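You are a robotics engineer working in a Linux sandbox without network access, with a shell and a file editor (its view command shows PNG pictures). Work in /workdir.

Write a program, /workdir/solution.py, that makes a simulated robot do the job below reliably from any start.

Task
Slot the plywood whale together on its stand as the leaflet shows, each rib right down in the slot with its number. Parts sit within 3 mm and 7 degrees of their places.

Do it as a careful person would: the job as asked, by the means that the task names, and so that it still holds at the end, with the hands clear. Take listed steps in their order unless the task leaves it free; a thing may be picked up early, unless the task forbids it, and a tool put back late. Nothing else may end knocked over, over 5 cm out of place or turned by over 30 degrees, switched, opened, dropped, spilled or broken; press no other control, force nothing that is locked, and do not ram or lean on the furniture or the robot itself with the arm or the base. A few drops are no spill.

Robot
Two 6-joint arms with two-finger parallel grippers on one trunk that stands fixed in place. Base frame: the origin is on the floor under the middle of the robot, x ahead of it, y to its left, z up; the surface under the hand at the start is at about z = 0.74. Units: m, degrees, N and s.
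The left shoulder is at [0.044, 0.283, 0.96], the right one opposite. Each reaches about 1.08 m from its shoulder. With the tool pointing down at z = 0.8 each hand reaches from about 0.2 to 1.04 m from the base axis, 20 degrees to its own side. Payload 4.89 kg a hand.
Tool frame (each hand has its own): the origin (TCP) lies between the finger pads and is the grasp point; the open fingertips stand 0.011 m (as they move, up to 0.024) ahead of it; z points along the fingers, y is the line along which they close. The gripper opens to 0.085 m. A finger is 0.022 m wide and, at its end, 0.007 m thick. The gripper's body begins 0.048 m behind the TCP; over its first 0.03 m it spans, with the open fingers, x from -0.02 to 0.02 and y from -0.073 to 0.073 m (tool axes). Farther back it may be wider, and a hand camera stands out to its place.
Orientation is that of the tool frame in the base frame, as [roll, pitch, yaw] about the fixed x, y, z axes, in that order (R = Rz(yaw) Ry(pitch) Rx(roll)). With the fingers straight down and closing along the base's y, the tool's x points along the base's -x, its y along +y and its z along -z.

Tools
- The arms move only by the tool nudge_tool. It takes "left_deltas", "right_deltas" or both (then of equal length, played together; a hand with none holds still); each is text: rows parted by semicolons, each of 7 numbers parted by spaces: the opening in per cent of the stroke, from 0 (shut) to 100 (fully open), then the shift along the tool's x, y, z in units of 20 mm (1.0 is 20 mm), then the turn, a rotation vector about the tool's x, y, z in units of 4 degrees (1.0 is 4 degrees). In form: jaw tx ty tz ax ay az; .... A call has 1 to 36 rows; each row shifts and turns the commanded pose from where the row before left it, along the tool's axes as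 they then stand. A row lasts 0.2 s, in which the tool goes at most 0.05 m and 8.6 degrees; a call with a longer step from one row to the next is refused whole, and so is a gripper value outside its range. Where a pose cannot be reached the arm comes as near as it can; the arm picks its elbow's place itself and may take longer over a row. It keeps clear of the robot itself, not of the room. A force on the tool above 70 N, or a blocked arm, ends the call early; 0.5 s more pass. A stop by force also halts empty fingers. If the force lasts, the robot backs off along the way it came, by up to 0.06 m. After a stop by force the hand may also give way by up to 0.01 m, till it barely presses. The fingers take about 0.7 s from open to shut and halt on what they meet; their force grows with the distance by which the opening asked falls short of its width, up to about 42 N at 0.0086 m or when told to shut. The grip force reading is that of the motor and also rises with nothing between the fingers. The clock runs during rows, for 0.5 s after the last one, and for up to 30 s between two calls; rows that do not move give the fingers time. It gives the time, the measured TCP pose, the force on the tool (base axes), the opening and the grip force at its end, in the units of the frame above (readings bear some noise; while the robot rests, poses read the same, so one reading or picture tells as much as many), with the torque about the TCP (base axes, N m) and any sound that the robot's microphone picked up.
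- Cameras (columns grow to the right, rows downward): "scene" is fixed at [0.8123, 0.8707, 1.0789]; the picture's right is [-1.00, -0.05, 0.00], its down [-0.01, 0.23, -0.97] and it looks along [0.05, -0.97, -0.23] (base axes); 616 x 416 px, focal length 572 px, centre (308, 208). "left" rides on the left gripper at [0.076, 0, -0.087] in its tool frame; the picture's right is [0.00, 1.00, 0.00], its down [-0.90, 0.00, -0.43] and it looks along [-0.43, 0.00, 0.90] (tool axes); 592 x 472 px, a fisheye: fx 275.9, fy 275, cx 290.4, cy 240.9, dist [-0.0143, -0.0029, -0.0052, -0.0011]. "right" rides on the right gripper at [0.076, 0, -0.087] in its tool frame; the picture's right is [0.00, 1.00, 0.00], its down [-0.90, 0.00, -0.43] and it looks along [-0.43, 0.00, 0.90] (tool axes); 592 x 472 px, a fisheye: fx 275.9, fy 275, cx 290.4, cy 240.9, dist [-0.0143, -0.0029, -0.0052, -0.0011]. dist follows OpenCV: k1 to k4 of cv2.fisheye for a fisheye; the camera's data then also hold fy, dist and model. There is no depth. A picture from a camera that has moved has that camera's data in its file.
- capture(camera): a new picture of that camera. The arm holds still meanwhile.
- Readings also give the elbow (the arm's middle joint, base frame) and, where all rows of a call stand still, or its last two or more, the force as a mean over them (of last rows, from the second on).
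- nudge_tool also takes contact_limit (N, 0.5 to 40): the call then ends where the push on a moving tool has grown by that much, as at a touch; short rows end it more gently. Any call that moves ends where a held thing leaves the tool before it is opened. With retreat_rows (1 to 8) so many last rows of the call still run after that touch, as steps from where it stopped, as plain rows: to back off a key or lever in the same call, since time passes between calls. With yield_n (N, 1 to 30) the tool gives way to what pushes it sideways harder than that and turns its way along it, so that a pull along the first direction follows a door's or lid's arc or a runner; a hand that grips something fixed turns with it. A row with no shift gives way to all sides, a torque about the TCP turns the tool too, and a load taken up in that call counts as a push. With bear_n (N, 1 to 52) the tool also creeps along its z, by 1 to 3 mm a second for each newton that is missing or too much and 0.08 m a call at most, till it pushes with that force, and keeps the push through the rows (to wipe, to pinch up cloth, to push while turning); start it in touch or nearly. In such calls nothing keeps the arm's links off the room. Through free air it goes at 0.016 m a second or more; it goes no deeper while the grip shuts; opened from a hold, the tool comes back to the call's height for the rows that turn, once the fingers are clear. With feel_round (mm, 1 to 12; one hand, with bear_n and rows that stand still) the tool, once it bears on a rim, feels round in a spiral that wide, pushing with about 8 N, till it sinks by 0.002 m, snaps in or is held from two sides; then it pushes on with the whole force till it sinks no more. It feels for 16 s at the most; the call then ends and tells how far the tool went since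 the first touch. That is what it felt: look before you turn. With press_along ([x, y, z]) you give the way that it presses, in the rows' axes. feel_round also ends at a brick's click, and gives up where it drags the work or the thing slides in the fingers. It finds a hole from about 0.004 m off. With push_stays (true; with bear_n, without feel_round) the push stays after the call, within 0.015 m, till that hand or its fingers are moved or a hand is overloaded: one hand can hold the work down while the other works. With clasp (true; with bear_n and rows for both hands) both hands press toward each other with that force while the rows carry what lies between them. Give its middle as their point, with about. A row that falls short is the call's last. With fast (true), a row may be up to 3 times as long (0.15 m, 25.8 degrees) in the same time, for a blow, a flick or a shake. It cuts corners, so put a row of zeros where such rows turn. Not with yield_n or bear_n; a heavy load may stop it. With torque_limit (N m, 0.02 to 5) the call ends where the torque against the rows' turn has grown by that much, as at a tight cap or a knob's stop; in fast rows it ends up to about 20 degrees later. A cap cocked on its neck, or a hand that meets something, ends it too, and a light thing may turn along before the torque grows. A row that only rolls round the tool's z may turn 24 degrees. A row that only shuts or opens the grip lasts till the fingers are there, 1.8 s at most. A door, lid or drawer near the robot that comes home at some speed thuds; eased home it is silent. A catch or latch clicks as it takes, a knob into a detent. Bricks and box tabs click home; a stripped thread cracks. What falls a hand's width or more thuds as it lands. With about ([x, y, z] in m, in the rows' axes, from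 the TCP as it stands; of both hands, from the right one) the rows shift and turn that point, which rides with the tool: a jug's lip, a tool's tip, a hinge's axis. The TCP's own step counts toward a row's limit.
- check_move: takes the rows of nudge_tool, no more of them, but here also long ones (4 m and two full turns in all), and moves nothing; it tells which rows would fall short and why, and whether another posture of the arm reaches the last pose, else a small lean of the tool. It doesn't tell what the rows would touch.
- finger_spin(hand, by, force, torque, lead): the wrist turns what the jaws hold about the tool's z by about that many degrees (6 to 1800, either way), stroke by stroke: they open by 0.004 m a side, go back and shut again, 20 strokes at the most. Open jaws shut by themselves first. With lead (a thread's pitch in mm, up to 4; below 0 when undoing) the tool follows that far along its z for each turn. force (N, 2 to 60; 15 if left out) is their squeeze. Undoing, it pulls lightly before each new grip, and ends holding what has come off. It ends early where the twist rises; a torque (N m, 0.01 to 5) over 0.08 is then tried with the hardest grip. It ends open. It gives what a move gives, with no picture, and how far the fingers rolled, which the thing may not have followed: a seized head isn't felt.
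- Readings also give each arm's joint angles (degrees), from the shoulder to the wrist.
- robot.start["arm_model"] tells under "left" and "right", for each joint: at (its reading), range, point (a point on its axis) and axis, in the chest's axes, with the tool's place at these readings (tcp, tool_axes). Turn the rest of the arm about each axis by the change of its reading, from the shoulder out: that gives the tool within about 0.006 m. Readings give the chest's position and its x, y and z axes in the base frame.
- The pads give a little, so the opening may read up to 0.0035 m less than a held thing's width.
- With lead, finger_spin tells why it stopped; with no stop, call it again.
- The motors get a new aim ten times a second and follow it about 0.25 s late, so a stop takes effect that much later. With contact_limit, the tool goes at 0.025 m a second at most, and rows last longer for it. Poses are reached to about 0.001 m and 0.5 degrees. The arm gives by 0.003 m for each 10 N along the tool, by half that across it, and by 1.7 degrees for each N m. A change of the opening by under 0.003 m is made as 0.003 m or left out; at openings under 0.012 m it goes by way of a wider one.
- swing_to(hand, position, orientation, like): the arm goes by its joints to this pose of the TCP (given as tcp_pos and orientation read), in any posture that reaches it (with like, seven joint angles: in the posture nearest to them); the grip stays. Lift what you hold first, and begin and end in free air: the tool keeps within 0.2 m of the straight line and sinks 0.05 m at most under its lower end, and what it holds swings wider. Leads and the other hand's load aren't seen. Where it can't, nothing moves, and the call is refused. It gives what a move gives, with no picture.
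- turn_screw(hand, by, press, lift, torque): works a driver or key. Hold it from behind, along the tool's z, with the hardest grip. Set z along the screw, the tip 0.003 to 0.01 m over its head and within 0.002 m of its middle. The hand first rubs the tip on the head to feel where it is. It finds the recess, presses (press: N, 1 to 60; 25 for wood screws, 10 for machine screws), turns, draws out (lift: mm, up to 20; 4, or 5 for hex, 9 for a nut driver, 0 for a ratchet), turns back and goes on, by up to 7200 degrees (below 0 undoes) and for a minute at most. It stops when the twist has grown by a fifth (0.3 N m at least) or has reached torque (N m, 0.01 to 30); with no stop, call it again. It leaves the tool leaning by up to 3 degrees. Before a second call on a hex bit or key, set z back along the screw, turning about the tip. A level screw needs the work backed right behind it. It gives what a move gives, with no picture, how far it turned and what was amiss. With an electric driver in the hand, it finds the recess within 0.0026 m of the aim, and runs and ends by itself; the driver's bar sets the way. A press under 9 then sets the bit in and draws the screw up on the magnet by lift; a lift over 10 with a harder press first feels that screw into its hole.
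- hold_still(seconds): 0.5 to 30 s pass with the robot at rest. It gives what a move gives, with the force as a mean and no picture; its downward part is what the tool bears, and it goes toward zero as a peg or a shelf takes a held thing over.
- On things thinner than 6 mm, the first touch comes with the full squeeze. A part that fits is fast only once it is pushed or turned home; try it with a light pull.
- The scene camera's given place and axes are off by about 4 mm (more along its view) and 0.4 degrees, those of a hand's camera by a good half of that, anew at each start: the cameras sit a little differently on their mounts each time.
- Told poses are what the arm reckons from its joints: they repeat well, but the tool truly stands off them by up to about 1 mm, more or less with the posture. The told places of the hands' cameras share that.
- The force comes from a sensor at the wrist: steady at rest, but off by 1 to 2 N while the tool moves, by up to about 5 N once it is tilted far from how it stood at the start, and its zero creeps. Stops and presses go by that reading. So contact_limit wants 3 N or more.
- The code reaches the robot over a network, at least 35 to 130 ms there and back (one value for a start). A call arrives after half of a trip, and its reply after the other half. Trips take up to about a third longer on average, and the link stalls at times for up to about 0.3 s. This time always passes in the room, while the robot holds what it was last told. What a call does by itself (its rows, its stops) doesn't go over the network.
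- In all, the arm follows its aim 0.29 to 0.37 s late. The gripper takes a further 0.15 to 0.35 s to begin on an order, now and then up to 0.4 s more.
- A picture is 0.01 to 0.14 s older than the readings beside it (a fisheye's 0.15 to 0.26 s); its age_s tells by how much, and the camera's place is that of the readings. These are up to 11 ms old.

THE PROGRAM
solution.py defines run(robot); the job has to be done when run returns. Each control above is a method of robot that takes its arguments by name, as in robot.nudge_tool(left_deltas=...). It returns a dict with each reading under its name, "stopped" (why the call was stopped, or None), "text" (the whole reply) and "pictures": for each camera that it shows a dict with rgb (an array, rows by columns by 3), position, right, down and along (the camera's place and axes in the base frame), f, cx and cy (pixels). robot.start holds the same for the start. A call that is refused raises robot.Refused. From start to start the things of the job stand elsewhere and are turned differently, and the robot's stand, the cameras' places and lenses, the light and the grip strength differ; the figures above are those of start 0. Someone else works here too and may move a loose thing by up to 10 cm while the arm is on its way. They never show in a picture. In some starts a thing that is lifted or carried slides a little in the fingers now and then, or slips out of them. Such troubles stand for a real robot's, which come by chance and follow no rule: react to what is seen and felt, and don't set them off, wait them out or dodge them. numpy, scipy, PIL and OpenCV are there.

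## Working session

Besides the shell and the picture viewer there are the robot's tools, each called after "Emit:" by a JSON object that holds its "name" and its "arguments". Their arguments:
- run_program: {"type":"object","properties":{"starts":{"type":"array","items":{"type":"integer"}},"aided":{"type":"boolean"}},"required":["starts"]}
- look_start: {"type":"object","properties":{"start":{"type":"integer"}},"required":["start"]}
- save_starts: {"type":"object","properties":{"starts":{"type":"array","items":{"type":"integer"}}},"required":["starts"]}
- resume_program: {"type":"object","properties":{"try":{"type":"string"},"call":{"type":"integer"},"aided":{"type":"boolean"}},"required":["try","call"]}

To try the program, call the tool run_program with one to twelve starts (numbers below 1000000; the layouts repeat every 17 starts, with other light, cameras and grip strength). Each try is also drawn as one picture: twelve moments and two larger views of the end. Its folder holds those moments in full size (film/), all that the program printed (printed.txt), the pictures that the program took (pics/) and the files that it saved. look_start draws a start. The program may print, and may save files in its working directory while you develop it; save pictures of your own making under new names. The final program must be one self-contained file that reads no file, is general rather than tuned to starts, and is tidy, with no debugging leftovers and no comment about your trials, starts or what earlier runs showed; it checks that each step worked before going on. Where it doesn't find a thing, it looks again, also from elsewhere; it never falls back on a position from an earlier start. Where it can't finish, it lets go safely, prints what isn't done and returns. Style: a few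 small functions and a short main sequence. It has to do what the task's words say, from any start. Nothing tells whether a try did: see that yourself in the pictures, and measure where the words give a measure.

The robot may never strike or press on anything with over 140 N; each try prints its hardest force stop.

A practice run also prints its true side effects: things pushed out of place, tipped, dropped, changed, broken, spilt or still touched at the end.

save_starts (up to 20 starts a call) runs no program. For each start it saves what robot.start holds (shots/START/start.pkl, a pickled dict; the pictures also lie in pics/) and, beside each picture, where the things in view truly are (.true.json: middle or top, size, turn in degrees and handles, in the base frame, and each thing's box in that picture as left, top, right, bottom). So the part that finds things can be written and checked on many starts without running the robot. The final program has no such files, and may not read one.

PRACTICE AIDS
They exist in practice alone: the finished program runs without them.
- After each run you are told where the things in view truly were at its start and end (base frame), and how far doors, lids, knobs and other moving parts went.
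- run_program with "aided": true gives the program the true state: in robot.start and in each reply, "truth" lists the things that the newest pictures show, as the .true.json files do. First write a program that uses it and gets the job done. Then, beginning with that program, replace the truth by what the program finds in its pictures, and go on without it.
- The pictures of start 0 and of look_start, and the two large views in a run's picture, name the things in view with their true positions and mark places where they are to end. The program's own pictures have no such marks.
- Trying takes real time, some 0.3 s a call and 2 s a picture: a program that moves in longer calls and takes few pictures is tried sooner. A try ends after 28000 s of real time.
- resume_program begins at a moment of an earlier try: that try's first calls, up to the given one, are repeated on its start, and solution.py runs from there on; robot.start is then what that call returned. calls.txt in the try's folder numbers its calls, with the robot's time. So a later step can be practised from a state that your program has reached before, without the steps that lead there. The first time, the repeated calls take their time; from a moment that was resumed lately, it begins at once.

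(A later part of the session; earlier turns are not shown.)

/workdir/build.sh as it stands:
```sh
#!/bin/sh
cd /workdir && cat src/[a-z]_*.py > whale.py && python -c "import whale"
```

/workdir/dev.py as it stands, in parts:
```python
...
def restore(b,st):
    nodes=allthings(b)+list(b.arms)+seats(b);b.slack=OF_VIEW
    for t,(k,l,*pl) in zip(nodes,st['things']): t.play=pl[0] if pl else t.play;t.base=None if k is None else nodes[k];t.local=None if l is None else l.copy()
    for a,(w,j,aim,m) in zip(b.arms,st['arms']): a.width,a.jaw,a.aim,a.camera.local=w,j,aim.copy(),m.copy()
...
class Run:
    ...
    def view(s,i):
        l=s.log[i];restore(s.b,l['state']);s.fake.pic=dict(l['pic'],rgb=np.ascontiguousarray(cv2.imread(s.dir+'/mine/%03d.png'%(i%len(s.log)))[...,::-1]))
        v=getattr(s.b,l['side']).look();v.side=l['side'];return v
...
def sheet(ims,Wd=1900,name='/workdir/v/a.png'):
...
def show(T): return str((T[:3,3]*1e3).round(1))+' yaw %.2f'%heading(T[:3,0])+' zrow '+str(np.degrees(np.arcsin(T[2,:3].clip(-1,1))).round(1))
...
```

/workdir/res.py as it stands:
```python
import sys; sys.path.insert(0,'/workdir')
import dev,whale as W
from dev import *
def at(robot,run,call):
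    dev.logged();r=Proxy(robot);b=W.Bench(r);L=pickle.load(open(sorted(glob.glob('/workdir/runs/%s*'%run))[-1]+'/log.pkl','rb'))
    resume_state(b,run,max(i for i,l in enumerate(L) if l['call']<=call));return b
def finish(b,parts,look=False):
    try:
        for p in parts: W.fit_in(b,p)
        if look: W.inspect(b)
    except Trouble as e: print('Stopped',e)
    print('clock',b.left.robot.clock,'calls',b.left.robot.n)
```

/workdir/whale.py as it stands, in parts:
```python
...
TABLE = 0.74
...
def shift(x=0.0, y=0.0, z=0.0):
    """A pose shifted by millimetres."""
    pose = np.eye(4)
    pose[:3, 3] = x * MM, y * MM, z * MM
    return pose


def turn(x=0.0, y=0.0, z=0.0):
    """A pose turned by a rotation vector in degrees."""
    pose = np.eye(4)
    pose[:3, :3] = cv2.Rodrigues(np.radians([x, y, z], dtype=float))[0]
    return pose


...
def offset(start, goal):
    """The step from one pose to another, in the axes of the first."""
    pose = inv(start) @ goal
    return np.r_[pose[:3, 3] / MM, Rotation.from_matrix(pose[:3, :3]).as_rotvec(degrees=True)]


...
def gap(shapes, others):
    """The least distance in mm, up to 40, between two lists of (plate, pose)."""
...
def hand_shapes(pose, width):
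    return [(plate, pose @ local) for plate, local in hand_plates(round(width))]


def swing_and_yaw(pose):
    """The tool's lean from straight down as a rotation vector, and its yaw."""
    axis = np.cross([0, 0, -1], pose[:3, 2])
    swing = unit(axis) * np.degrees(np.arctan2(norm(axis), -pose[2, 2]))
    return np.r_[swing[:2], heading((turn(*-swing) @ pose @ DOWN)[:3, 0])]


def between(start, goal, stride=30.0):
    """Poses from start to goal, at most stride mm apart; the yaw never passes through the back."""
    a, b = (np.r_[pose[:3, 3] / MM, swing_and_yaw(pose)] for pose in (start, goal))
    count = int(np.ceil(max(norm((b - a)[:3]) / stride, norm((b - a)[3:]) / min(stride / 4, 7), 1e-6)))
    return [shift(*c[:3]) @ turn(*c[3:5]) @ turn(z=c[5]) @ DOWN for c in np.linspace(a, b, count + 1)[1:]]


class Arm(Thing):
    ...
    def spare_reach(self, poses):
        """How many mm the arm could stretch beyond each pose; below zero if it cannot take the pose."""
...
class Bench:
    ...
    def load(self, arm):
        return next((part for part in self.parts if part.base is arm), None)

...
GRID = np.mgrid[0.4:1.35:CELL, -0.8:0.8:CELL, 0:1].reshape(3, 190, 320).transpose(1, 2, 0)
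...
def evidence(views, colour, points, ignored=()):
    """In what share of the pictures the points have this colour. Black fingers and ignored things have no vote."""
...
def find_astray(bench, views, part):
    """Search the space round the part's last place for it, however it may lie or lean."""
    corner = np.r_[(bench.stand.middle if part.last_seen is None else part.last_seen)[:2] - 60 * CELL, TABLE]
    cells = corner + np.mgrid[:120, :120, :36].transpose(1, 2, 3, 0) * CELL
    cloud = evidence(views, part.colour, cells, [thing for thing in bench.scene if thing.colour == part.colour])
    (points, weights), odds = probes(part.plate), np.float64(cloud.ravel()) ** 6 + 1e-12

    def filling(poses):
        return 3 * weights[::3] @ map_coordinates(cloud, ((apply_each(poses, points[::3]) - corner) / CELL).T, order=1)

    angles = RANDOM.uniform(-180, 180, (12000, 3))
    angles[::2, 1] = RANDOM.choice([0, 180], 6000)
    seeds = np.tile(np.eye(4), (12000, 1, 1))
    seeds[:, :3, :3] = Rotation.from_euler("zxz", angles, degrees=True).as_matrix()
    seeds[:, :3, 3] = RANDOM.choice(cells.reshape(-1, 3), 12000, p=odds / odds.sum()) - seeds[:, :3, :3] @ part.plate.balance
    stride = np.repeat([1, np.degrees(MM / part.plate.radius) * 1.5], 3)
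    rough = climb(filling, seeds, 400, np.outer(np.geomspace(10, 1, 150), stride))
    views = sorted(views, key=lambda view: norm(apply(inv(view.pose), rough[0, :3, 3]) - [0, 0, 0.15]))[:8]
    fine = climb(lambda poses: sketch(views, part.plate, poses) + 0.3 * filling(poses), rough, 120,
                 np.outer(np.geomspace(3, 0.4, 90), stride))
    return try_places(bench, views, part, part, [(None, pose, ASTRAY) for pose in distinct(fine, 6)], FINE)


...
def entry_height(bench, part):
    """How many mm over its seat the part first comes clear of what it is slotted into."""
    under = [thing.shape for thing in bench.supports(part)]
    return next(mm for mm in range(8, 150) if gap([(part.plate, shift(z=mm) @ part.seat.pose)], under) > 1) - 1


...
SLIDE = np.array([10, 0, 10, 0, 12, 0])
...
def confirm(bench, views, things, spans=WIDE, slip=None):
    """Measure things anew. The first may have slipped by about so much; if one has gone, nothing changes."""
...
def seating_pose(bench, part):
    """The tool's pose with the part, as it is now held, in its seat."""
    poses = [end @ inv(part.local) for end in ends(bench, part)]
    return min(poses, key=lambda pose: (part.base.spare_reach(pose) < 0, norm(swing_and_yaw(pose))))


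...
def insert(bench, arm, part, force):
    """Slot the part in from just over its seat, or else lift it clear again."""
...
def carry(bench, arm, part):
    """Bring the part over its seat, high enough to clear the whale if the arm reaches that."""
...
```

```bash
cd /workdir && cat ang.py t2.py t3.py; ls runs | tail -20; nproc; free -g
```

```text
"""dry run of the planner"""
from dev import *
OUT=[]
def fake_move(a,*g,**k):
    if g: a.aim=a.local=g[-1]
    if a.jaw or not B[0].load(a): a.width=a.jaw
W.Arm.move=fake_move;W.Arm.look=lambda s:None
W.confirm=lambda *a,**k:None;W.match=lambda *a:1
def grasp(arm,pose,width): arm.local=arm.aim=pose;arm.width=width;arm.jaw=0;return True
W.grasp=grasp
def insert(b,arm,p,f): arm.local=arm.aim=W.seat_of(b,p)@inv(p.local)
W.insert=insert;W.bear_down=lambda *a,**k:None
cg=W.choose_grip
def choose(b,p,final=True):
    g=cg(b,p,final)
    if g and sys._getframe(1).f_code.co_name=='pick':
        s=swing_and_yaw(p.pose@g.take);lean=norm(offset(g.hold,g.take)[3:])
        OUT.append(g.arm.name[0]+'%d'%round(norm(s[:2]))+('/%d'%round(lean) if lean>.1 else '')+('' if final else '(w%.0f cl%.0f yaw%.0f sp%.0f)'%(g.width,heading(g.hold[:3,1]),s[2],g.arm.spare_reach(p.pose@g.take))))
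    return g
W.choose_grip=choose
def setup(b):
    B[0]=b;pair_posts(b)
    for a in b.arms: a.local=a.aim=a.berth
def do(b,p):
    OUT.clear()
    try:
        for k in range(5):
            if W.advance(b,p): break
        else: OUT.append('LOOP')
    except Trouble as e: OUT.append('!%s'%e)
    p.base,p.local=p.seat,np.eye(4)
    return '>'.join(OUT)
from dev import *
import ang
for i in map(int,sys.argv[1:]):
    b=Bench(Fake());from_truth(b,truth_of(i));t=time.time();ang.setup(b);out=[]
    for p in b.parts:
        if os.environ.get('ONLY') and p.name not in os.environ['ONLY'].split(','): p.base,p.local=p.seat,np.eye(4);continue
        out.append(ang.do(b,p))
    print('%2d'%i,' '.join(out),round(time.time()-t),flush=True)
from dev import *
R=Run('028_start45');b=R.b
print([(i,l['call'],l['side'][0]) for i,l in enumerate(R.log)][20:48])
V=[R.view(i) for i in range(22,34)];restore(b,R.log[46]['state'])
p=b.posts[1];p.base=None;p.local=None;p.last_seen=np.array([.68,.25,.9]);b.slack=OF_VIEW
for k in range(2):
    p.local=None;t=time.time();ok=find_astray(b,V,p);print(ok,time.time()-t)
    if ok: print(show(p.pose),p.middle,match(V,p,b.scene))
sheet([draw(v,[p],b.scene,k=3,pad=50) for v in V],Wd=1500)
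029_start32
029_start46
030_start46
031_start46
032_start46
033_start32
034_start32
035_start55
036_start45
037_start45
038_start100
038_start101
038_start102
038_start103
038_start105
038_start107
038_start108
038_start109
039_start108
040_start108
2
               total        used        free      shared  buff/cache   available
Mem:               3           0           3           0           0           3
Swap:              0           0           0
```

```bash
cd /workdir && grep -n -A30 "^rib 4" runs/038_start101/dev.txt | cut -c1-200 | head -50; sed -n 222,232p runs/038_start101/calls.txt | cut -c1-400; cat runs/038_start101/printed.txt | tail -20; ls runs/038_start101
```

```text
81:rib 4 #198 t=426 03:22:00
82-  confirm #201 [60] rib 4 0.96 moved -0.0 0.0 0.2 -0.1 -0.0 -0.3  
83-  grip  left swing [ -0.   0. -81.] at [-16.  34.  -0.] lean 0 spare 145 width 6 closing -153
84-  confirm #203 [60, 61] rib 4 0.96/0.94 moved -0.1 0.1 0.1 -0.0 -0.2 0.4  
85-  picked #207 left F 0.0 -0.6 -0.6 w 6.1
86-  SLIPPED -12.3 -21.5 0.1 0.7 -0.7 -0.1
87-  confirm #211 [62, 63] rib 4 0.81/0.93 spine 0.93/0.84 moved 13.3 -0.6 22.4 0.1 0.3 0.8  
88-  placed #211 TROUBLE it has slid in the fingers stand [855.4  44.4 751.9] yaw -93.06 zro
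89-  RECOVER #211 it has slid in the fingers
90-  grip  right swing [ 30. -52.  30.] at [-31.  15.  -0.] lean 0 spare 280 width 6 closing -93
91-  HOLD_OUT #214 [700.1 120.1 931.5] yaw 30.12 zrow [-0.1 89.9  0.1] [ 0. -0. 31.]
92-  confirm #217 [64, 65] rib 4 0.69/0.83 moved -0.1 0.2 0.3 0.3 -0.2 -0.5  
93-  grip  right swing [ 30. -52.  31.] at [-31.  15.  -0.] lean 0 spare 280 width 6 closing -93
94-  confirm #219 [64, 65, 66] rib 4 0.72/0.88/0.98 moved 0.4 -0.0 0.2 -0.2 -0.3 -0.1  
95-  picked #225 right F 2.4 -0.2 0.1 w 6.1
96-  placed #226 TROUBLE the right arm did not get there: fell short stand [855.4  44.4 751.9] yaw -93.06 zro
97-  RECOVER #226 the right arm did not get there: fell short
98-  placed #228 TROUBLE the right arm did not get there: fell short stand [855.4  44.4 751.9] yaw -93.06 zro
99-  RECOVER #228 the right arm did not get there: fell short
100-  placed #230 TROUBLE the right arm did not get there: fell short stand [855.4  44.4 751.9] yaw -93.06 zro
101-  RECOVER #230 the right arm did not get there: fell short
102-  placed #232 TROUBLE the right arm did not get there: fell short stand [855.4  44.4 751.9] yaw -93.06 zro
103-  RECOVER #232 the right arm did not get there: fell short
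104-  placed #234 TROUBLE the right arm did not get there: fell short stand [855.4  44.4 751.9] yaw -93.06 zro
105-  RECOVER #234 the right arm did not get there: fell short
106-  placed #236 TROUBLE the right arm did not get there: fell short stand [855.4  44.4 751.9] yaw -93.06 zro
107-  RECOVER #236 the right arm did not get there: fell short
108-  placed #238 TROUBLE the right arm did not get there: fell short stand [855.4  44.4 751.9] yaw -93.06 zro
109-  RECOVER #238 the right arm did not get there: fell short
110-  placed #240 TROUBLE the right arm did not get there: fell short stand [855.4  44.4 751.9] yaw -93.06 zro
111-  RECOVER #240 the right arm did not get there: fell short
222 494.7 s nudge_tool
223 496.1 s nudge_tool
224 498.0 s nudge_tool
225 499.6 s nudge_tool
226 504.0 s nudge_tool
227 504.9 s nudge_tool
228 509.5 s nudge_tool
229 510.5 s nudge_tool
230 515.0 s nudge_tool
231 516.0 s nudge_tool
232 520.6 s nudge_tool
rib 4: it has slid in the fingers
rib 4: the right arm did not get there: fell short
rib 4: the right arm did not get there: fell short
rib 4: the right arm did not get there: fell short
rib 4: the right arm did not get there: fell short
rib 4: the right arm did not get there: fell short
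rib 4: the right arm did not get there: fell short
rib 4: the right arm did not get there: fell short
rib 4: the right arm did not get there: fell short
rib 4: the right arm did not get there: fell short
Stopped: the rib 4 could not be fitted
Not done: rib 4, rib 5, rib 6, rib 7, rib 8, rib 9, rib 10, spout, fluke
calls.txt
dev.txt
film
film.png
log.pkl
mine
pics
printed.txt
solution.py
```

View /workdir/runs/038_start101/film.png

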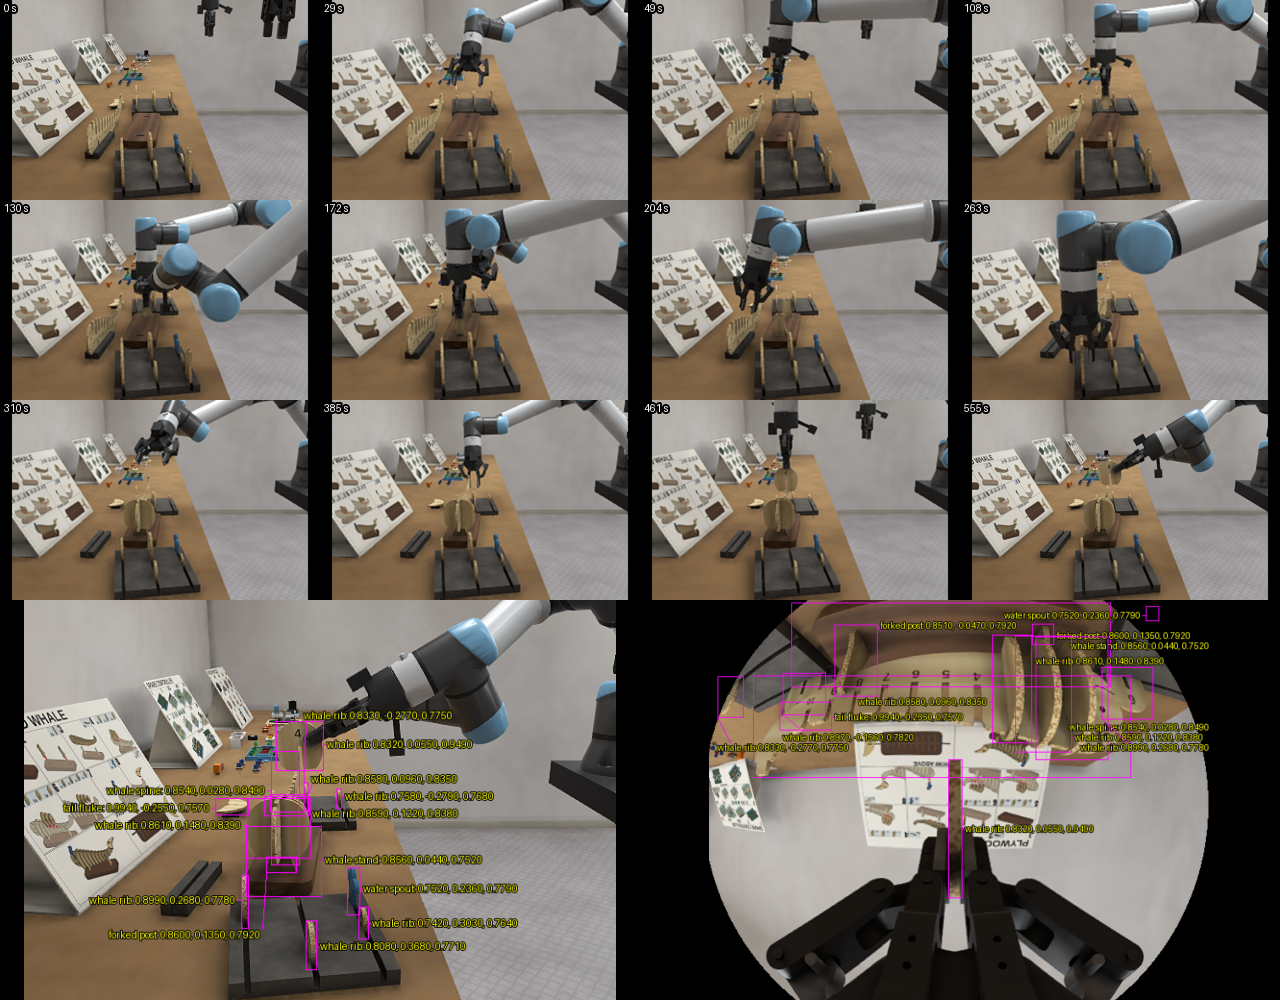

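```bash
cd /workdir && cat > solution.py <<'E'
import sys; sys.path.insert(0,'/workdir')
from res import *
def run(robot):
    b=at(robot,'038_start101',225);r=b.left.robot
    print(robot.start['text'][:1500])
    p=b.ribs[3];arm=b.right;b.left.jaw=STROKE;arm.jaw=0
    L=pickle.load(open('/workdir/runs/038_start101/log.pkl','rb'))
    g=W.choose_grip
    # rib is in the right hand
    pose=p.pose
    p.put(arm,inv(arm.pose)@shift(z=24)@pose if False else inv(arm.pose)@pose,IN_HAND)
    print(show(arm.pose),show(b.left.pose))
    nt=robot.nudge_tool
    try: W.carry(b,arm,p)
    except Trouble as e: print(e)
    print(r.last['text'][:2000]);print(show(arm.pose),swing_and_yaw(arm.pose))
E
```

```text
(no output)
```

```bash
cd /workdir && cat > solution.py <<'E'
import sys; sys.path.insert(0,'/workdir')
from res import *
def run(robot):
    b=at(robot,'038_start101',229);r=b.left.robot
    print(robot.start['text'][:1500])
    p=b.ribs[3];arm=b.right;b.left.jaw=STROKE;arm.jaw=0
    hold=shift(-31,15,0)@turn(z=-90)@turn(x=90)
    L=pickle.load(open('/workdir/runs/038_start101/log.pkl','rb'))
    print(show(arm.pose),swing_and_yaw(arm.pose),show(b.left.pose))
    p.put(arm,np.eye(4),IN_HAND)
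    for goal in (shift(25,0,0)@arm.pose,shift(25,20,0)@arm.pose,shift(0,20,0)@arm.pose,shift(0,0,-20)@arm.pose):
        rows=[offset(a,c)/[20,20,20,4,4,4] for a,c in zip([arm.pose]+between(arm.pose,goal),between(arm.pose,goal))]
        print(robot.check_move(right_deltas='; '.join(' '.join('%.4f'%v for v in (0,*row)) for row in rows))['text'][:600], arm.spare_reach(goal))
E
```

```text
(no output)
```

Emit:
{"name": "resume_program", "arguments": {"try": "038_start101", "call": 230, "aided": true}}

```text
start 101: the program ran to its end; ended at 516 s after 4 calls; force stops 0; side effects: wh rib4 is still touched; picture: runs/041_start101/film.png
truly, at the start (base frame, m): whale stand middle [0.856, 0.044, 0.752], turned -93.0 degrees; forked post middle [0.731, 0.375, 0.788], turned 9.0 degrees; forked post middle [0.75, -0.189, 0.788], turned 5.0 degrees; whale spine middle [0.97, 0.089, 0.798], turned -97.0 degrees; whale rib middle [0.883, 0.375, 0.793], turned 9.0 degrees; whale rib middle [0.907, -0.263, 0.791], turned 5.0 degrees; whale rib middle [0.824, -0.173, 0.788], turned 5.0 degrees; whale rib middle [0.824, 0.264, 0.785], turned 9.0 degrees; whale rib middle [0.898, -0.156, 0.782], turned 5.0 degrees; whale rib middle [0.899, 0.268, 0.778], turned 9.0 degrees; whale rib middle [0.833, -0.277, 0.775], turned 5.0 degrees; whale rib middle [0.808, 0.368, 0.771], turned 9.0 degrees; whale rib middle [0.758, -0.279, 0.768], turned 5.0 degrees; whale rib middle [0.742, 0.303, 0.764], turned 9.0 degrees; water spout middle [0.752, 0.236, 0.779], turned 9.0 degrees; tail fluke middle [0.994, -0.255, 0.757], turned -5.0 degrees
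truly, at the end (base frame, m): whale stand middle [0.856, 0.044, 0.752], turned -93.0 degrees; forked post middle [0.86, 0.135, 0.792], turned -93.0 degrees; forked post middle [0.851, -0.047, 0.792], turned -93.0 degrees; whale spine middle [0.854, 0.028, 0.849], turned -93.0 degrees; whale rib middle [0.861, 0.148, 0.839], turned 87.0 degrees; whale rib middle [0.859, 0.122, 0.838], turned 87.0 degrees; whale rib middle [0.858, 0.096, 0.835], turned -93.0 degrees; whale rib middle [0.833, 0.056, 0.953], turned 87.0 degrees; whale rib middle [0.897, -0.156, 0.782], turned 5.0 degrees; whale rib middle [0.899, 0.268, 0.778], turned 9.0 degrees; whale rib middle [0.833, -0.277, 0.775], turned 5.0 degrees; whale rib middle [0.808, 0.368, 0.771], turned 9.0 degrees; whale rib middle [0.758, -0.279, 0.768], turned 5.0 degrees; whale rib middle [0.742, 0.303, 0.764], turned 9.0 degrees; water spout middle [0.752, 0.236, 0.779], turned 9.0 degrees; tail fluke middle [0.994, -0.255, 0.757], turned -5.0 degrees
clock: 515.0
left_tcp_pos: [0.6993, 0.1206, 1.0438]
left_orientation: [179.9, 0.5, -149.0]
left_wrist_force: [3.7, 4.4, -0.1]
left_moment: [0.2, -0.08, 0.09]
left_width: 0.0136
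left_grip_force: 0.0
left_joint angles: [14.3, 28.6, 0.0, 68.5, 97.2, 90.4, 45.3]
left_elbow: [0.255, 0.3631, 1.3329]
right_tcp_pos: [0.8015, 0.0578, 0.9679]
right_orientation: [179.9, 60.0, 176.9]
right_wrist_force: [-1.5, -6.1, 0.6]
right_moment: [0.38, 0.02, 0.85]
right_width: 0.0061
right_grip_force: 32.9
right_joint angles: [31.8, 50.7, 0.0, 73.7, 179.3, 119.6, 19.2]
right_elbow: [0.3359, -0.24, 1.229]
right hand out of reach, approached as far as the arm can: row 18 (row 18: the arm would meet the other arm; short by 0.028 m and 0.0 degrees)
right joints allow a turn about the tool's z of: [150.0, -190.0]
chest position: [-0.0001, 0.0001, 0.9601]
chest axes: [[1.0, 0.0, 0.0], [0.0, 1.0, 0.0], [0.0, 0.0, 1.0]]
[801.5  57.8 967.9] yaw 176.90 zrow [-60.   0. -30.] [ -3.12 -59.92  -3.04] [ 699.3  120.6 1043.8] yaw -149.00 zrow [ -0.5   0.1 -89.5]
right hand would fall short: row 1 (row 1: the arm would meet the other arm; short by 0.025 m and 0.0 degrees; no clear posture reaches the last pose from here; it does with the tool turned by [8.0, 0.0, 13.0] degrees about the base axes) 143.4881421090255
right hand would fall short: row 1, 2 (row 1: the arm would meet the other arm; short by 0.016 m and 0.0 degrees; no clear posture reaches the last pose from here; it does with the tool turned by [8.0, 0.0, 13.0] degrees about the base axes) 130.5478261563908
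right hand would fall short: row 1 (row 1: the arm would meet the other arm; short by 0.018 m and 0.0 degrees; another posture of the arm reaches the last pose) 149.56029935013615
every row is in reach 163.9541602473733
```

```bash
cd /workdir && ls src && ./build.sh && cat > t10.py <<'E'
from dev import *
for n in sys.argv[1:]:
    R=Run(n)
    print(n,[(i,l['call'],l['side'][0],l['who'][-3][:6]) for i,l in enumerate(R.log) if 'look_round' in l['who']])
E
python t10.py 038_start105 038_start102 038_start108 028_start45 | cut -c1-1500
```

```text
a_geom.py
b_vision.py
c_arm.py
d_bench.py
e_find.py
f_grip.py
g_job.py
038_start105 [(0, 3, 'l', 'survey'), (1, 5, 'l', 'survey'), (2, 7, 'l', 'survey'), (3, 10, 'r', 'survey'), (4, 12, 'r', 'survey'), (5, 14, 'r', 'survey'), (6, 16, 'r', 'survey'), (7, 18, 'r', 'survey'), (8, 20, 'r', 'survey'), (9, 23, 'l', 'survey'), (10, 25, 'l', 'survey'), (11, 27, 'l', 'survey'), (86, 299, 'r', 'survey'), (87, 301, 'r', 'survey'), (88, 303, 'r', 'survey'), (89, 306, 'l', 'survey'), (90, 308, 'l', 'survey'), (91, 310, 'l', 'survey'), (92, 313, 'r', 'survey'), (93, 315, 'r', 'survey'), (94, 317, 'r', 'survey'), (95, 319, 'r', 'survey'), (96, 321, 'r', 'survey'), (97, 323, 'r', 'survey'), (98, 325, 'r', 'survey'), (99, 327, 'r', 'survey'), (100, 329, 'r', 'survey'), (101, 332, 'l', 'survey'), (102, 334, 'l', 'survey'), (103, 336, 'l', 'survey'), (104, 339, 'r', 'survey'), (105, 341, 'r', 'survey'), (106, 343, 'r', 'survey'), (107, 345, 'r', 'survey'), (108, 347, 'r', 'survey'), (109, 349, 'r', 'survey')]
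038_start102 [(0, 3, 'l', 'survey'), (1, 5, 'l', 'survey'), (2, 7, 'l', 'survey'), (3, 10, 'r', 'survey'), (4, 12, 'r', 'survey'), (5, 14, 'r', 'survey'), (6, 16, 'r', 'survey'), (7, 18, 'r', 'survey'), (8, 20, 'r', 'survey'), (9, 23, 'l', 'survey'), (10, 25, 'l', 'survey'), (11, 27, 'l', 'survey'), (86, 290, 'r', 'survey'), (87, 292, 'r', 'survey'), (88, 294, 'r', 'survey'), (89, 297, 'l', 'survey'), (90, 299, 'l', 'survey'), (91, 301, 'l', 'survey'), (92, 304, 'r', 'survey'), (93, 306, 'r', 'survey'), (94, 308, 'r', 'survey'), (95, 310, 'r', 'survey'), (96, 312, 'r', 'survey'), (97, 314, 'r', 'survey'), (149, 508, 'l', 'inspec'), (150, 510, 'l', 'inspec'), (151, 513, 'r', 'inspec'), (152, 515, 'r', 'inspec')]
038_start108 [(0, 3, 'l', 'survey'), (1, 5, 'l', 'survey'), (2, 7, 'l', 'survey'), (3, 10, 'r', 'survey'), (4, 12, 'r', 'survey'), (5, 14, 'r', 'survey'), (6, 16, 'r', 'survey'), (7, 18, 'r', 'survey'), (8, 20, 'r', 'survey'), (9, 23, 'l', 'survey'), (10, 25, 'l', 'survey'), (11, 27, 'l', 'survey'), (132, 460, 'l', 'survey'), (133, 462, 'l', 'survey'), (134, 464, 'l', 'survey'), (135, 467, 'r', 'survey'), (136, 469, 'r', 'survey'), (137, 471, 'r', 'survey'), (138, 473, 'r', 'survey'), (139, 475, 'r', 'survey'), (140, 477, 'r', 'survey'), (141, 480, 'l', 'survey'), (142, 482, 'l', 'survey'), (143, 484, 'l', 'survey'), (144, 486, 'l', 'survey'), (145, 488, 'l', 'survey'), (146, 490, 'l', 'survey'), (147, 493, 'r', 'survey'), (148, 495, 'r', 'survey'), (149, 497, 'r', 'survey'), (150, 499, 'r', 'survey'), (151, 501, 'r', 'survey'), (152, 503, 'r', 'survey'), (153, 505, 'r', 'survey'), (154, 507, 'r', 'survey'), (155, 509, 'r', 'survey')]
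028_start45 [(0, 3, 'r', 'survey'), (1, 5, 'r', 'survey'), (2, 7, 'r', 'survey'), (3, 10, 'l', 'survey'), (4, 12, 'l', 'survey'), (5, 14, 'l', 'survey'), (6, 16, 'l', 'survey'), (7, 18, 'l', 'survey'), (8, 20, 'l', 'survey'), (9, 23, 'r', 'survey'), (10, 25, 'r', 'survey'), (11, 27, 'r', 'survey'), (22, 65, 'l', 'survey'), (23, 67, 'l', 'survey'), (24, 69, 'l', 'survey'), (25, 72, 'r', 'survey'), (26, 74, 'r', 'survey'), (27, 76, 'r', 'survey'), (28, 78, 'r', 'survey'), (29, 80, 'r', 'survey'), (30, 82, 'r', 'survey'), (31, 85, 'l', 'survey'), (32, 87, 'l', 'survey'), (33, 89, 'l', 'survey'), (34, 91, 'l', 'survey'), (35, 93, 'l', 'survey'), (36, 95, 'l', 'survey'), (37, 98, 'r', 'survey'), (38, 100, 'r', 'survey'), (39, 102, 'r', 'survey'), (40, 104, 'r', 'survey'), (41, 106, 'r', 'survey'), (42, 108, 'r', 'survey'), (43, 111, 'l', 'survey'), (44, 113, 'l', 'survey'), (45, 115, 'l', 'survey'), (46, 117, 'l', 'survey'), (47, 119, 'l', 'survey'), (48, 121, 'l', 'survey'), (49, 124, 'r', 'survey'), (50, 126, 'r', 'survey'), (51, 128, 'r', 'survey'), (52, 130, 'r', 'survey'), (53, 132, 'r', 'survey'), (54, 134, 'r', 'survey'), (55, 137, 'l', 'survey'), (56, 139, 'l', 'survey'), (57, 141, 'l', 'survey'), (58, 143, 'l', 'survey'), (59, 145, 'l', 'survey'), (60, 147, 'l', 'survey'), (61, 150, 'r', 'survey'), (62, 152, 'r', 'survey'), (63, 154, 'r', 'survey'), (64, 156, 'r', 'survey'), (65, 158, 'r', 'survey'), (66, 160, 'r', 'survey'), (67, 163, 'l', 'survey'), (68, 165, 'l', 'surv
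```

View /workdir/runs/038_start105/film.png

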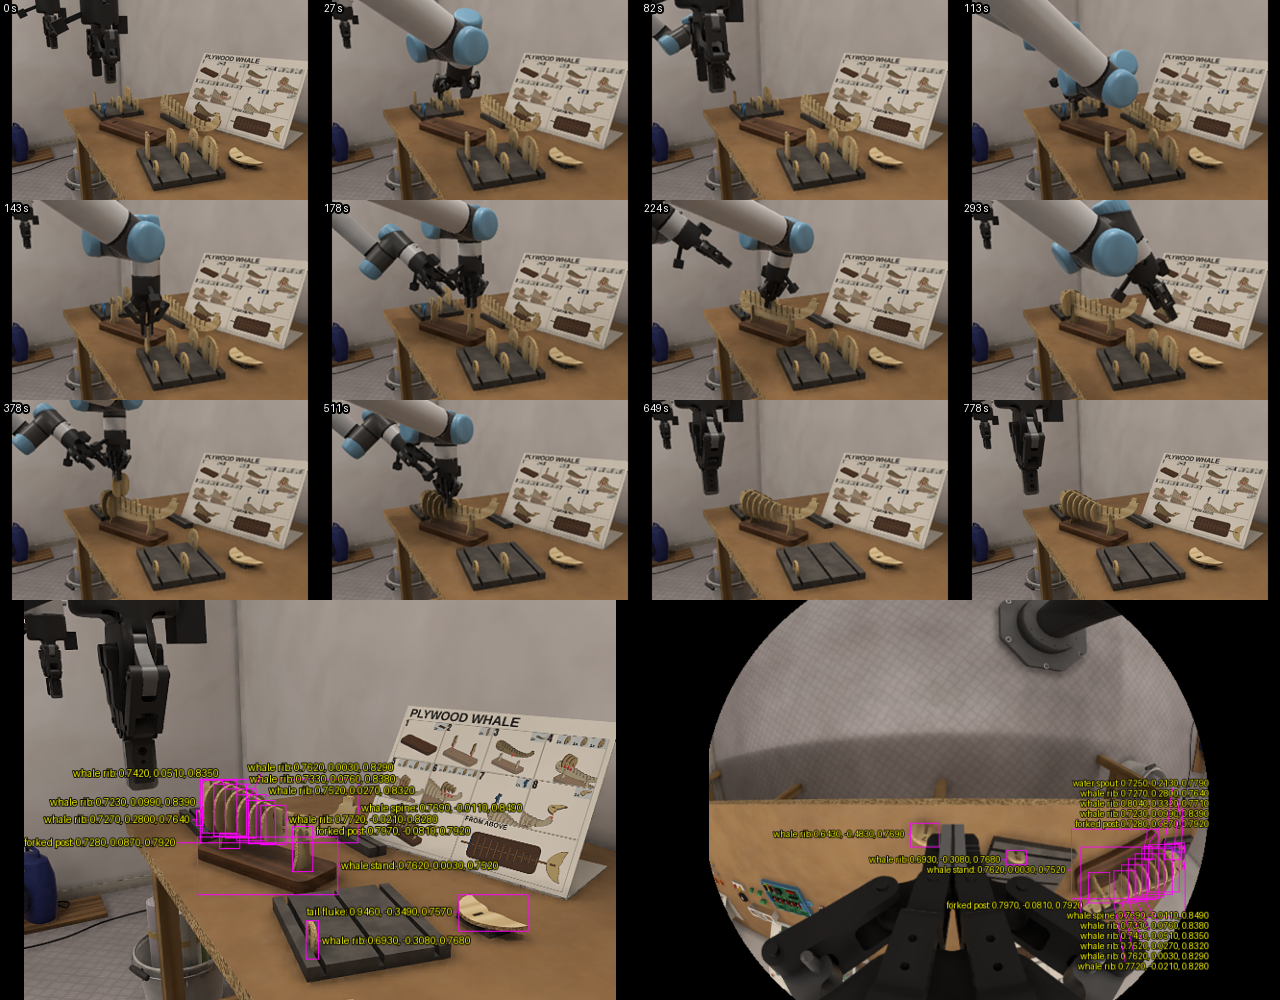

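```bash
cd /workdir && cat > t10.py <<'E'
from dev import *
from scipy.ndimage import gaussian_filter, maximum_filter
CASES=[('038_start105',86,92,110,'rib 7'),('038_start102',86,92,98,'rib 7'),('038_start108',132,138,156,'fluke'),('028_start45',22,28,46,'post 2')]
ims=[]
for n,a,c,last,name in CASES:
    R=Run(n);b=R.b;V=[R.view(i) for i in range(a,c)];restore(b,R.log[min(last,len(R.log)-1)]['state'])
    p=[q for q in b.parts if q.name==name][0];true=p.middle if p.known else None;p.base=p.local=None
    cells=GRID[20:150,:,None]+np.outer(TABLE+np.arange(0.003,.1,.01),[0,0,1])
    t=time.time()
    cloud=evidence(V,p.colour,cells,[x for x in b.scene if x.colour==p.colour])
    sm=gaussian_filter(cloud**2,(1.5,1.5,.5));top=sm.max(2)
    pk=np.argwhere((top==maximum_filter(top,15))&(top>.03));pk=sorted(pk,key=lambda k:-top[tuple(k)])[:8]
    print(n,true,'%.1fs'%(time.time()-t),[(tuple(cells[i,j,sm[i,j].argmax()].round(2)),round(float(top[i,j]),2)) for i,j in pk])
    ims.append(cv2.resize(cv2.applyColorMap(np.uint8(top.clip(0,1)[::-1,::-1]*255),cv2.COLORMAP_JET),None,fx=2.5,fy=2.5))
sheet(ims,Wd=1700)
E
python t10.py | sed 's/np.float64//g'
```

```text
038_start105 None 1.1s [(((1.05), (-0.03), (0.79)), 0.8), (((1.1), (-0.08), (0.83)), 0.76), (((0.64), (-0.49), (0.78)), 0.64), (((1.13), (-0.32), (0.78)), 0.39), (((1.14), (-0.21), (0.83)), 0.34), (((1.08), (-0.8), (0.75)), 0.25), (((1.13), (-0.77), (0.74)), 0.24), (((0.9), (-0.8), (0.83)), 0.22)]
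038_start102 [ 0.81 -0.39  0.77] 1.1s [(((0.82), (-0.4), (0.76)), 0.81), (((1.1), (-0.17), (0.78)), 0.66), (((1.14), (-0.07), (0.83)), 0.53), (((1.14), (0.12), (0.79)), 0.53), (((1.14), (-0.12), (0.83)), 0.41), (((0.6), (-0.78), (0.76)), 0.28), (((0.61), (-0.68), (0.79)), 0.26), (((0.98), (-0.74), (0.83)), 0.25)]
038_start108 [ 0.99 -0.23  0.8 ] 1.1s [(((1.03), (-0.07), (0.79)), 0.74), (((1.07), (-0.14), (0.83)), 0.66), (((1.0), (-0.23), (0.81)), 0.58), (((1.07), (-0.26), (0.83)), 0.56), (((1.14), (-0.11), (0.79)), 0.47), (((1.04), (-0.37), (0.78)), 0.47), (((1.08), (-0.32), (0.83)), 0.38), (((0.6), (-0.8), (0.77)), 0.31)]
028_start45 None 1.1s [(((0.6), (0.27), (0.74)), 0.74), (((1.08), (0.25), (0.79)), 0.57), (((1.08), (-0.04), (0.77)), 0.51), (((1.12), (0.08), (0.83)), 0.5), (((1.14), (0.32), (0.83)), 0.41), (((0.9), (-0.78), (0.83)), 0.34), (((1.12), (0.02), (0.83)), 0.34), (((1.13), (-0.73), (0.74)), 0.3)]
```

View /workdir/v/a.png

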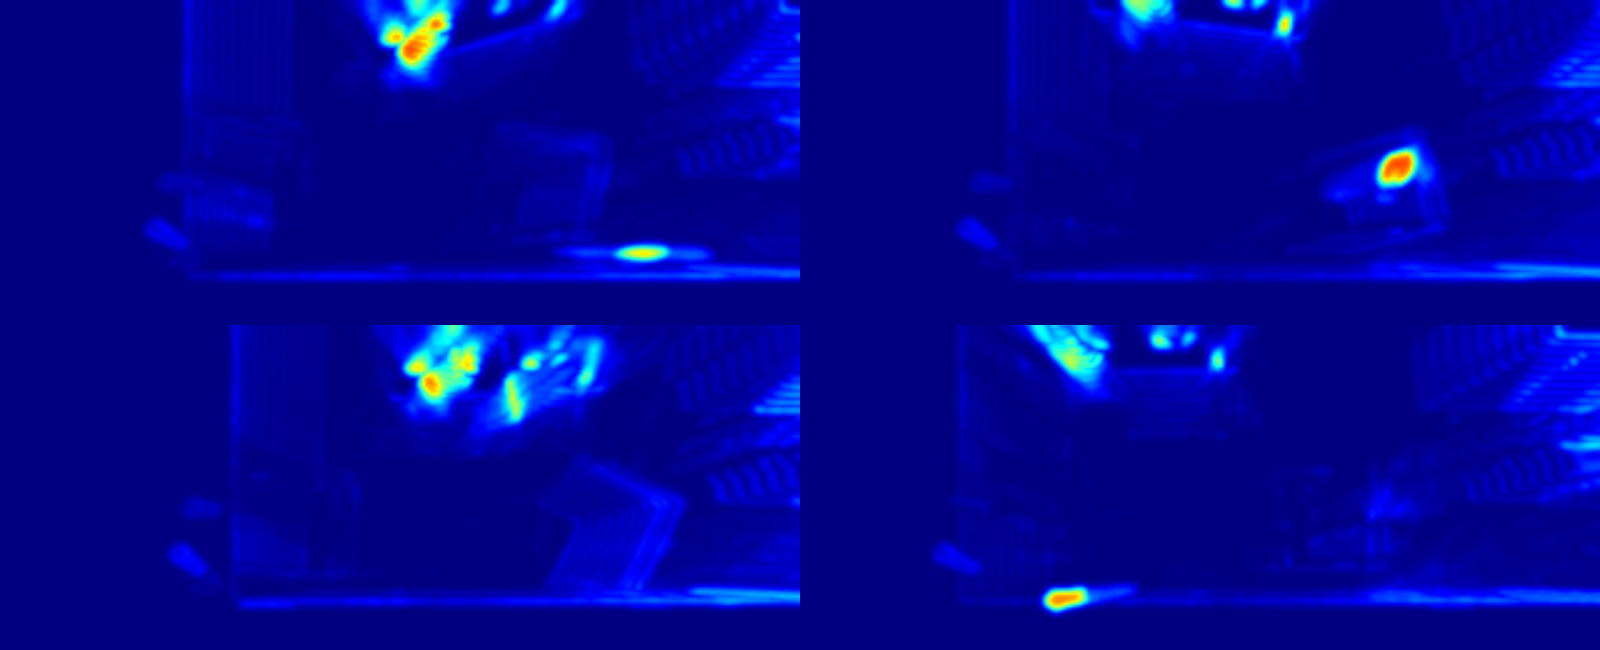

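```bash
cd /workdir && cat > t11.py <<'E'
from dev import *
for n,call,name in [('038_start101',211,'rib 4'),('038_start103',155,'rib 2'),('038_start109',362,'rib 8')]:
    R=Run(n);b=R.b;i=min(i for i,l in enumerate(R.log) if l['call']>call)
    V=[R.view(i-2),R.view(i-1)]
    p=[q for q in b.parts if q.name==name][0];arm=p.base;print('before',(inv(p.local)[:3,3]*1e3).round(1))
    confirm(b,V,[p,b.spine],slip=SLIDE)
    pose=seating_pose(b,p);others=[t for t in b.scene if t is not p]
    print(n,'hold',(inv(p.local)[:3,3]*1e3).round(1),'swing',swing_and_yaw(pose),'entry',entry_height(b,p),'spare',arm.spare_reach(shift(z=entry_height(b,p)+5)@pose))
    for z in (0,3,6,10,15,25):
        print('  ',z,[(t.name,round(g,1)) for t in others if (g:=gap(hand_shapes(shift(z=z)@pose,arm.width+7),[t.shape]))<6])
E
python t11.py | sed 's/np.float[0-9]*//g'; grep -B6 -A3 "slid in" runs/038_start109/dev.txt | cut -c1-180 | head -14
```

```text
before [-16.   34.5  -0. ]
038_start101 hold [-3.  56.8 -0.5] swing [ 0.28 -0.1  -2.25] entry 71 spare 20.900658810889205
   0 [('spine', (-3.9)), ('rib 3', (2.7))]
   3 [('spine', (-3.0)), ('rib 3', (2.7))]
   6 [('spine', (-2.5)), ('rib 3', (3.0))]
   10 [('spine', (1.0)), ('rib 3', (5.8))]
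   15 [('spine', (5.9))]
   25 []
before [-17.5  40.8  -0. ]
038_start103 hold [-4.5 60.6  0. ] swing [-0.77  1.21  6.43] entry 84 spare 21.797971066751074
   0 [('spine', (-3.9)), ('rib 1', (4.0))]
   3 [('spine', (-3.5)), ('rib 1', (4.0))]
   6 [('spine', (-3.0)), ('rib 1', (4.0))]
   10 [('spine', (0.5)), ('rib 1', (5.6))]
   15 [('spine', (5.4))]
   25 []
before [16.  32.1 -0. ]
038_start109 hold [13.7 31.9 -0.9] swing [ 0.64  0.86 20.93] entry 44 spare 30.912197721876254
   0 [('post 1', (3.8)), ('spine', (-0.7)), ('rib 7', (4.1))]
   3 [('spine', (-0.6)), ('rib 7', (4.1))]
   6 [('spine', (-0.6)), ('rib 7', (4.0))]
   10 [('spine', (-0.6)), ('rib 7', (4.0))]
   15 [('spine', (-0.4))]
   25 []
rib 8 #348 t=678 03:27:05
  confirm #351 [92] rib 8 0.90 moved -0.0 0.0 -0.2 -0.1 0.0 0.0  
  grip  left swing [-0.  0. 95.] at [16. 32. -0.] lean 0 spare 173 width 6 closing 90
  confirm #353 [92, 93] rib 8 0.94/0.93 moved -0.1 0.2 0.0 -0.1 -0.0 0.9  
  picked #358 left F 0.4 -0.6 -0.3 w 6.1
  confirm #362 [94, 95] rib 8 0.88/0.85 spine 0.86/0.81 moved 2.1 0.2 -0.2 0.7 -0.3 1.3  
  placed #362 TROUBLE it has slid in the fingers stand [743.2 -16.9 752. ] yaw -70.27 zro
  RECOVER #362 it has slid in the fingers
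  grip  right swing [ 25. -43.  30.] at [-31.  22.  -0.] lean 0 spare 266 width 6 closing -103
  HOLD_OUT #365 [698.8 119.8 929.9] yaw 29.99 zrow [ 0.  89.7 -0.3] [  -0.   -0. -149.]
  confirm #368 [96, 97] rib 8 0.91/0.67 moved -0.9 0.1 0.4 -0.3 0.1 -0.8  
```

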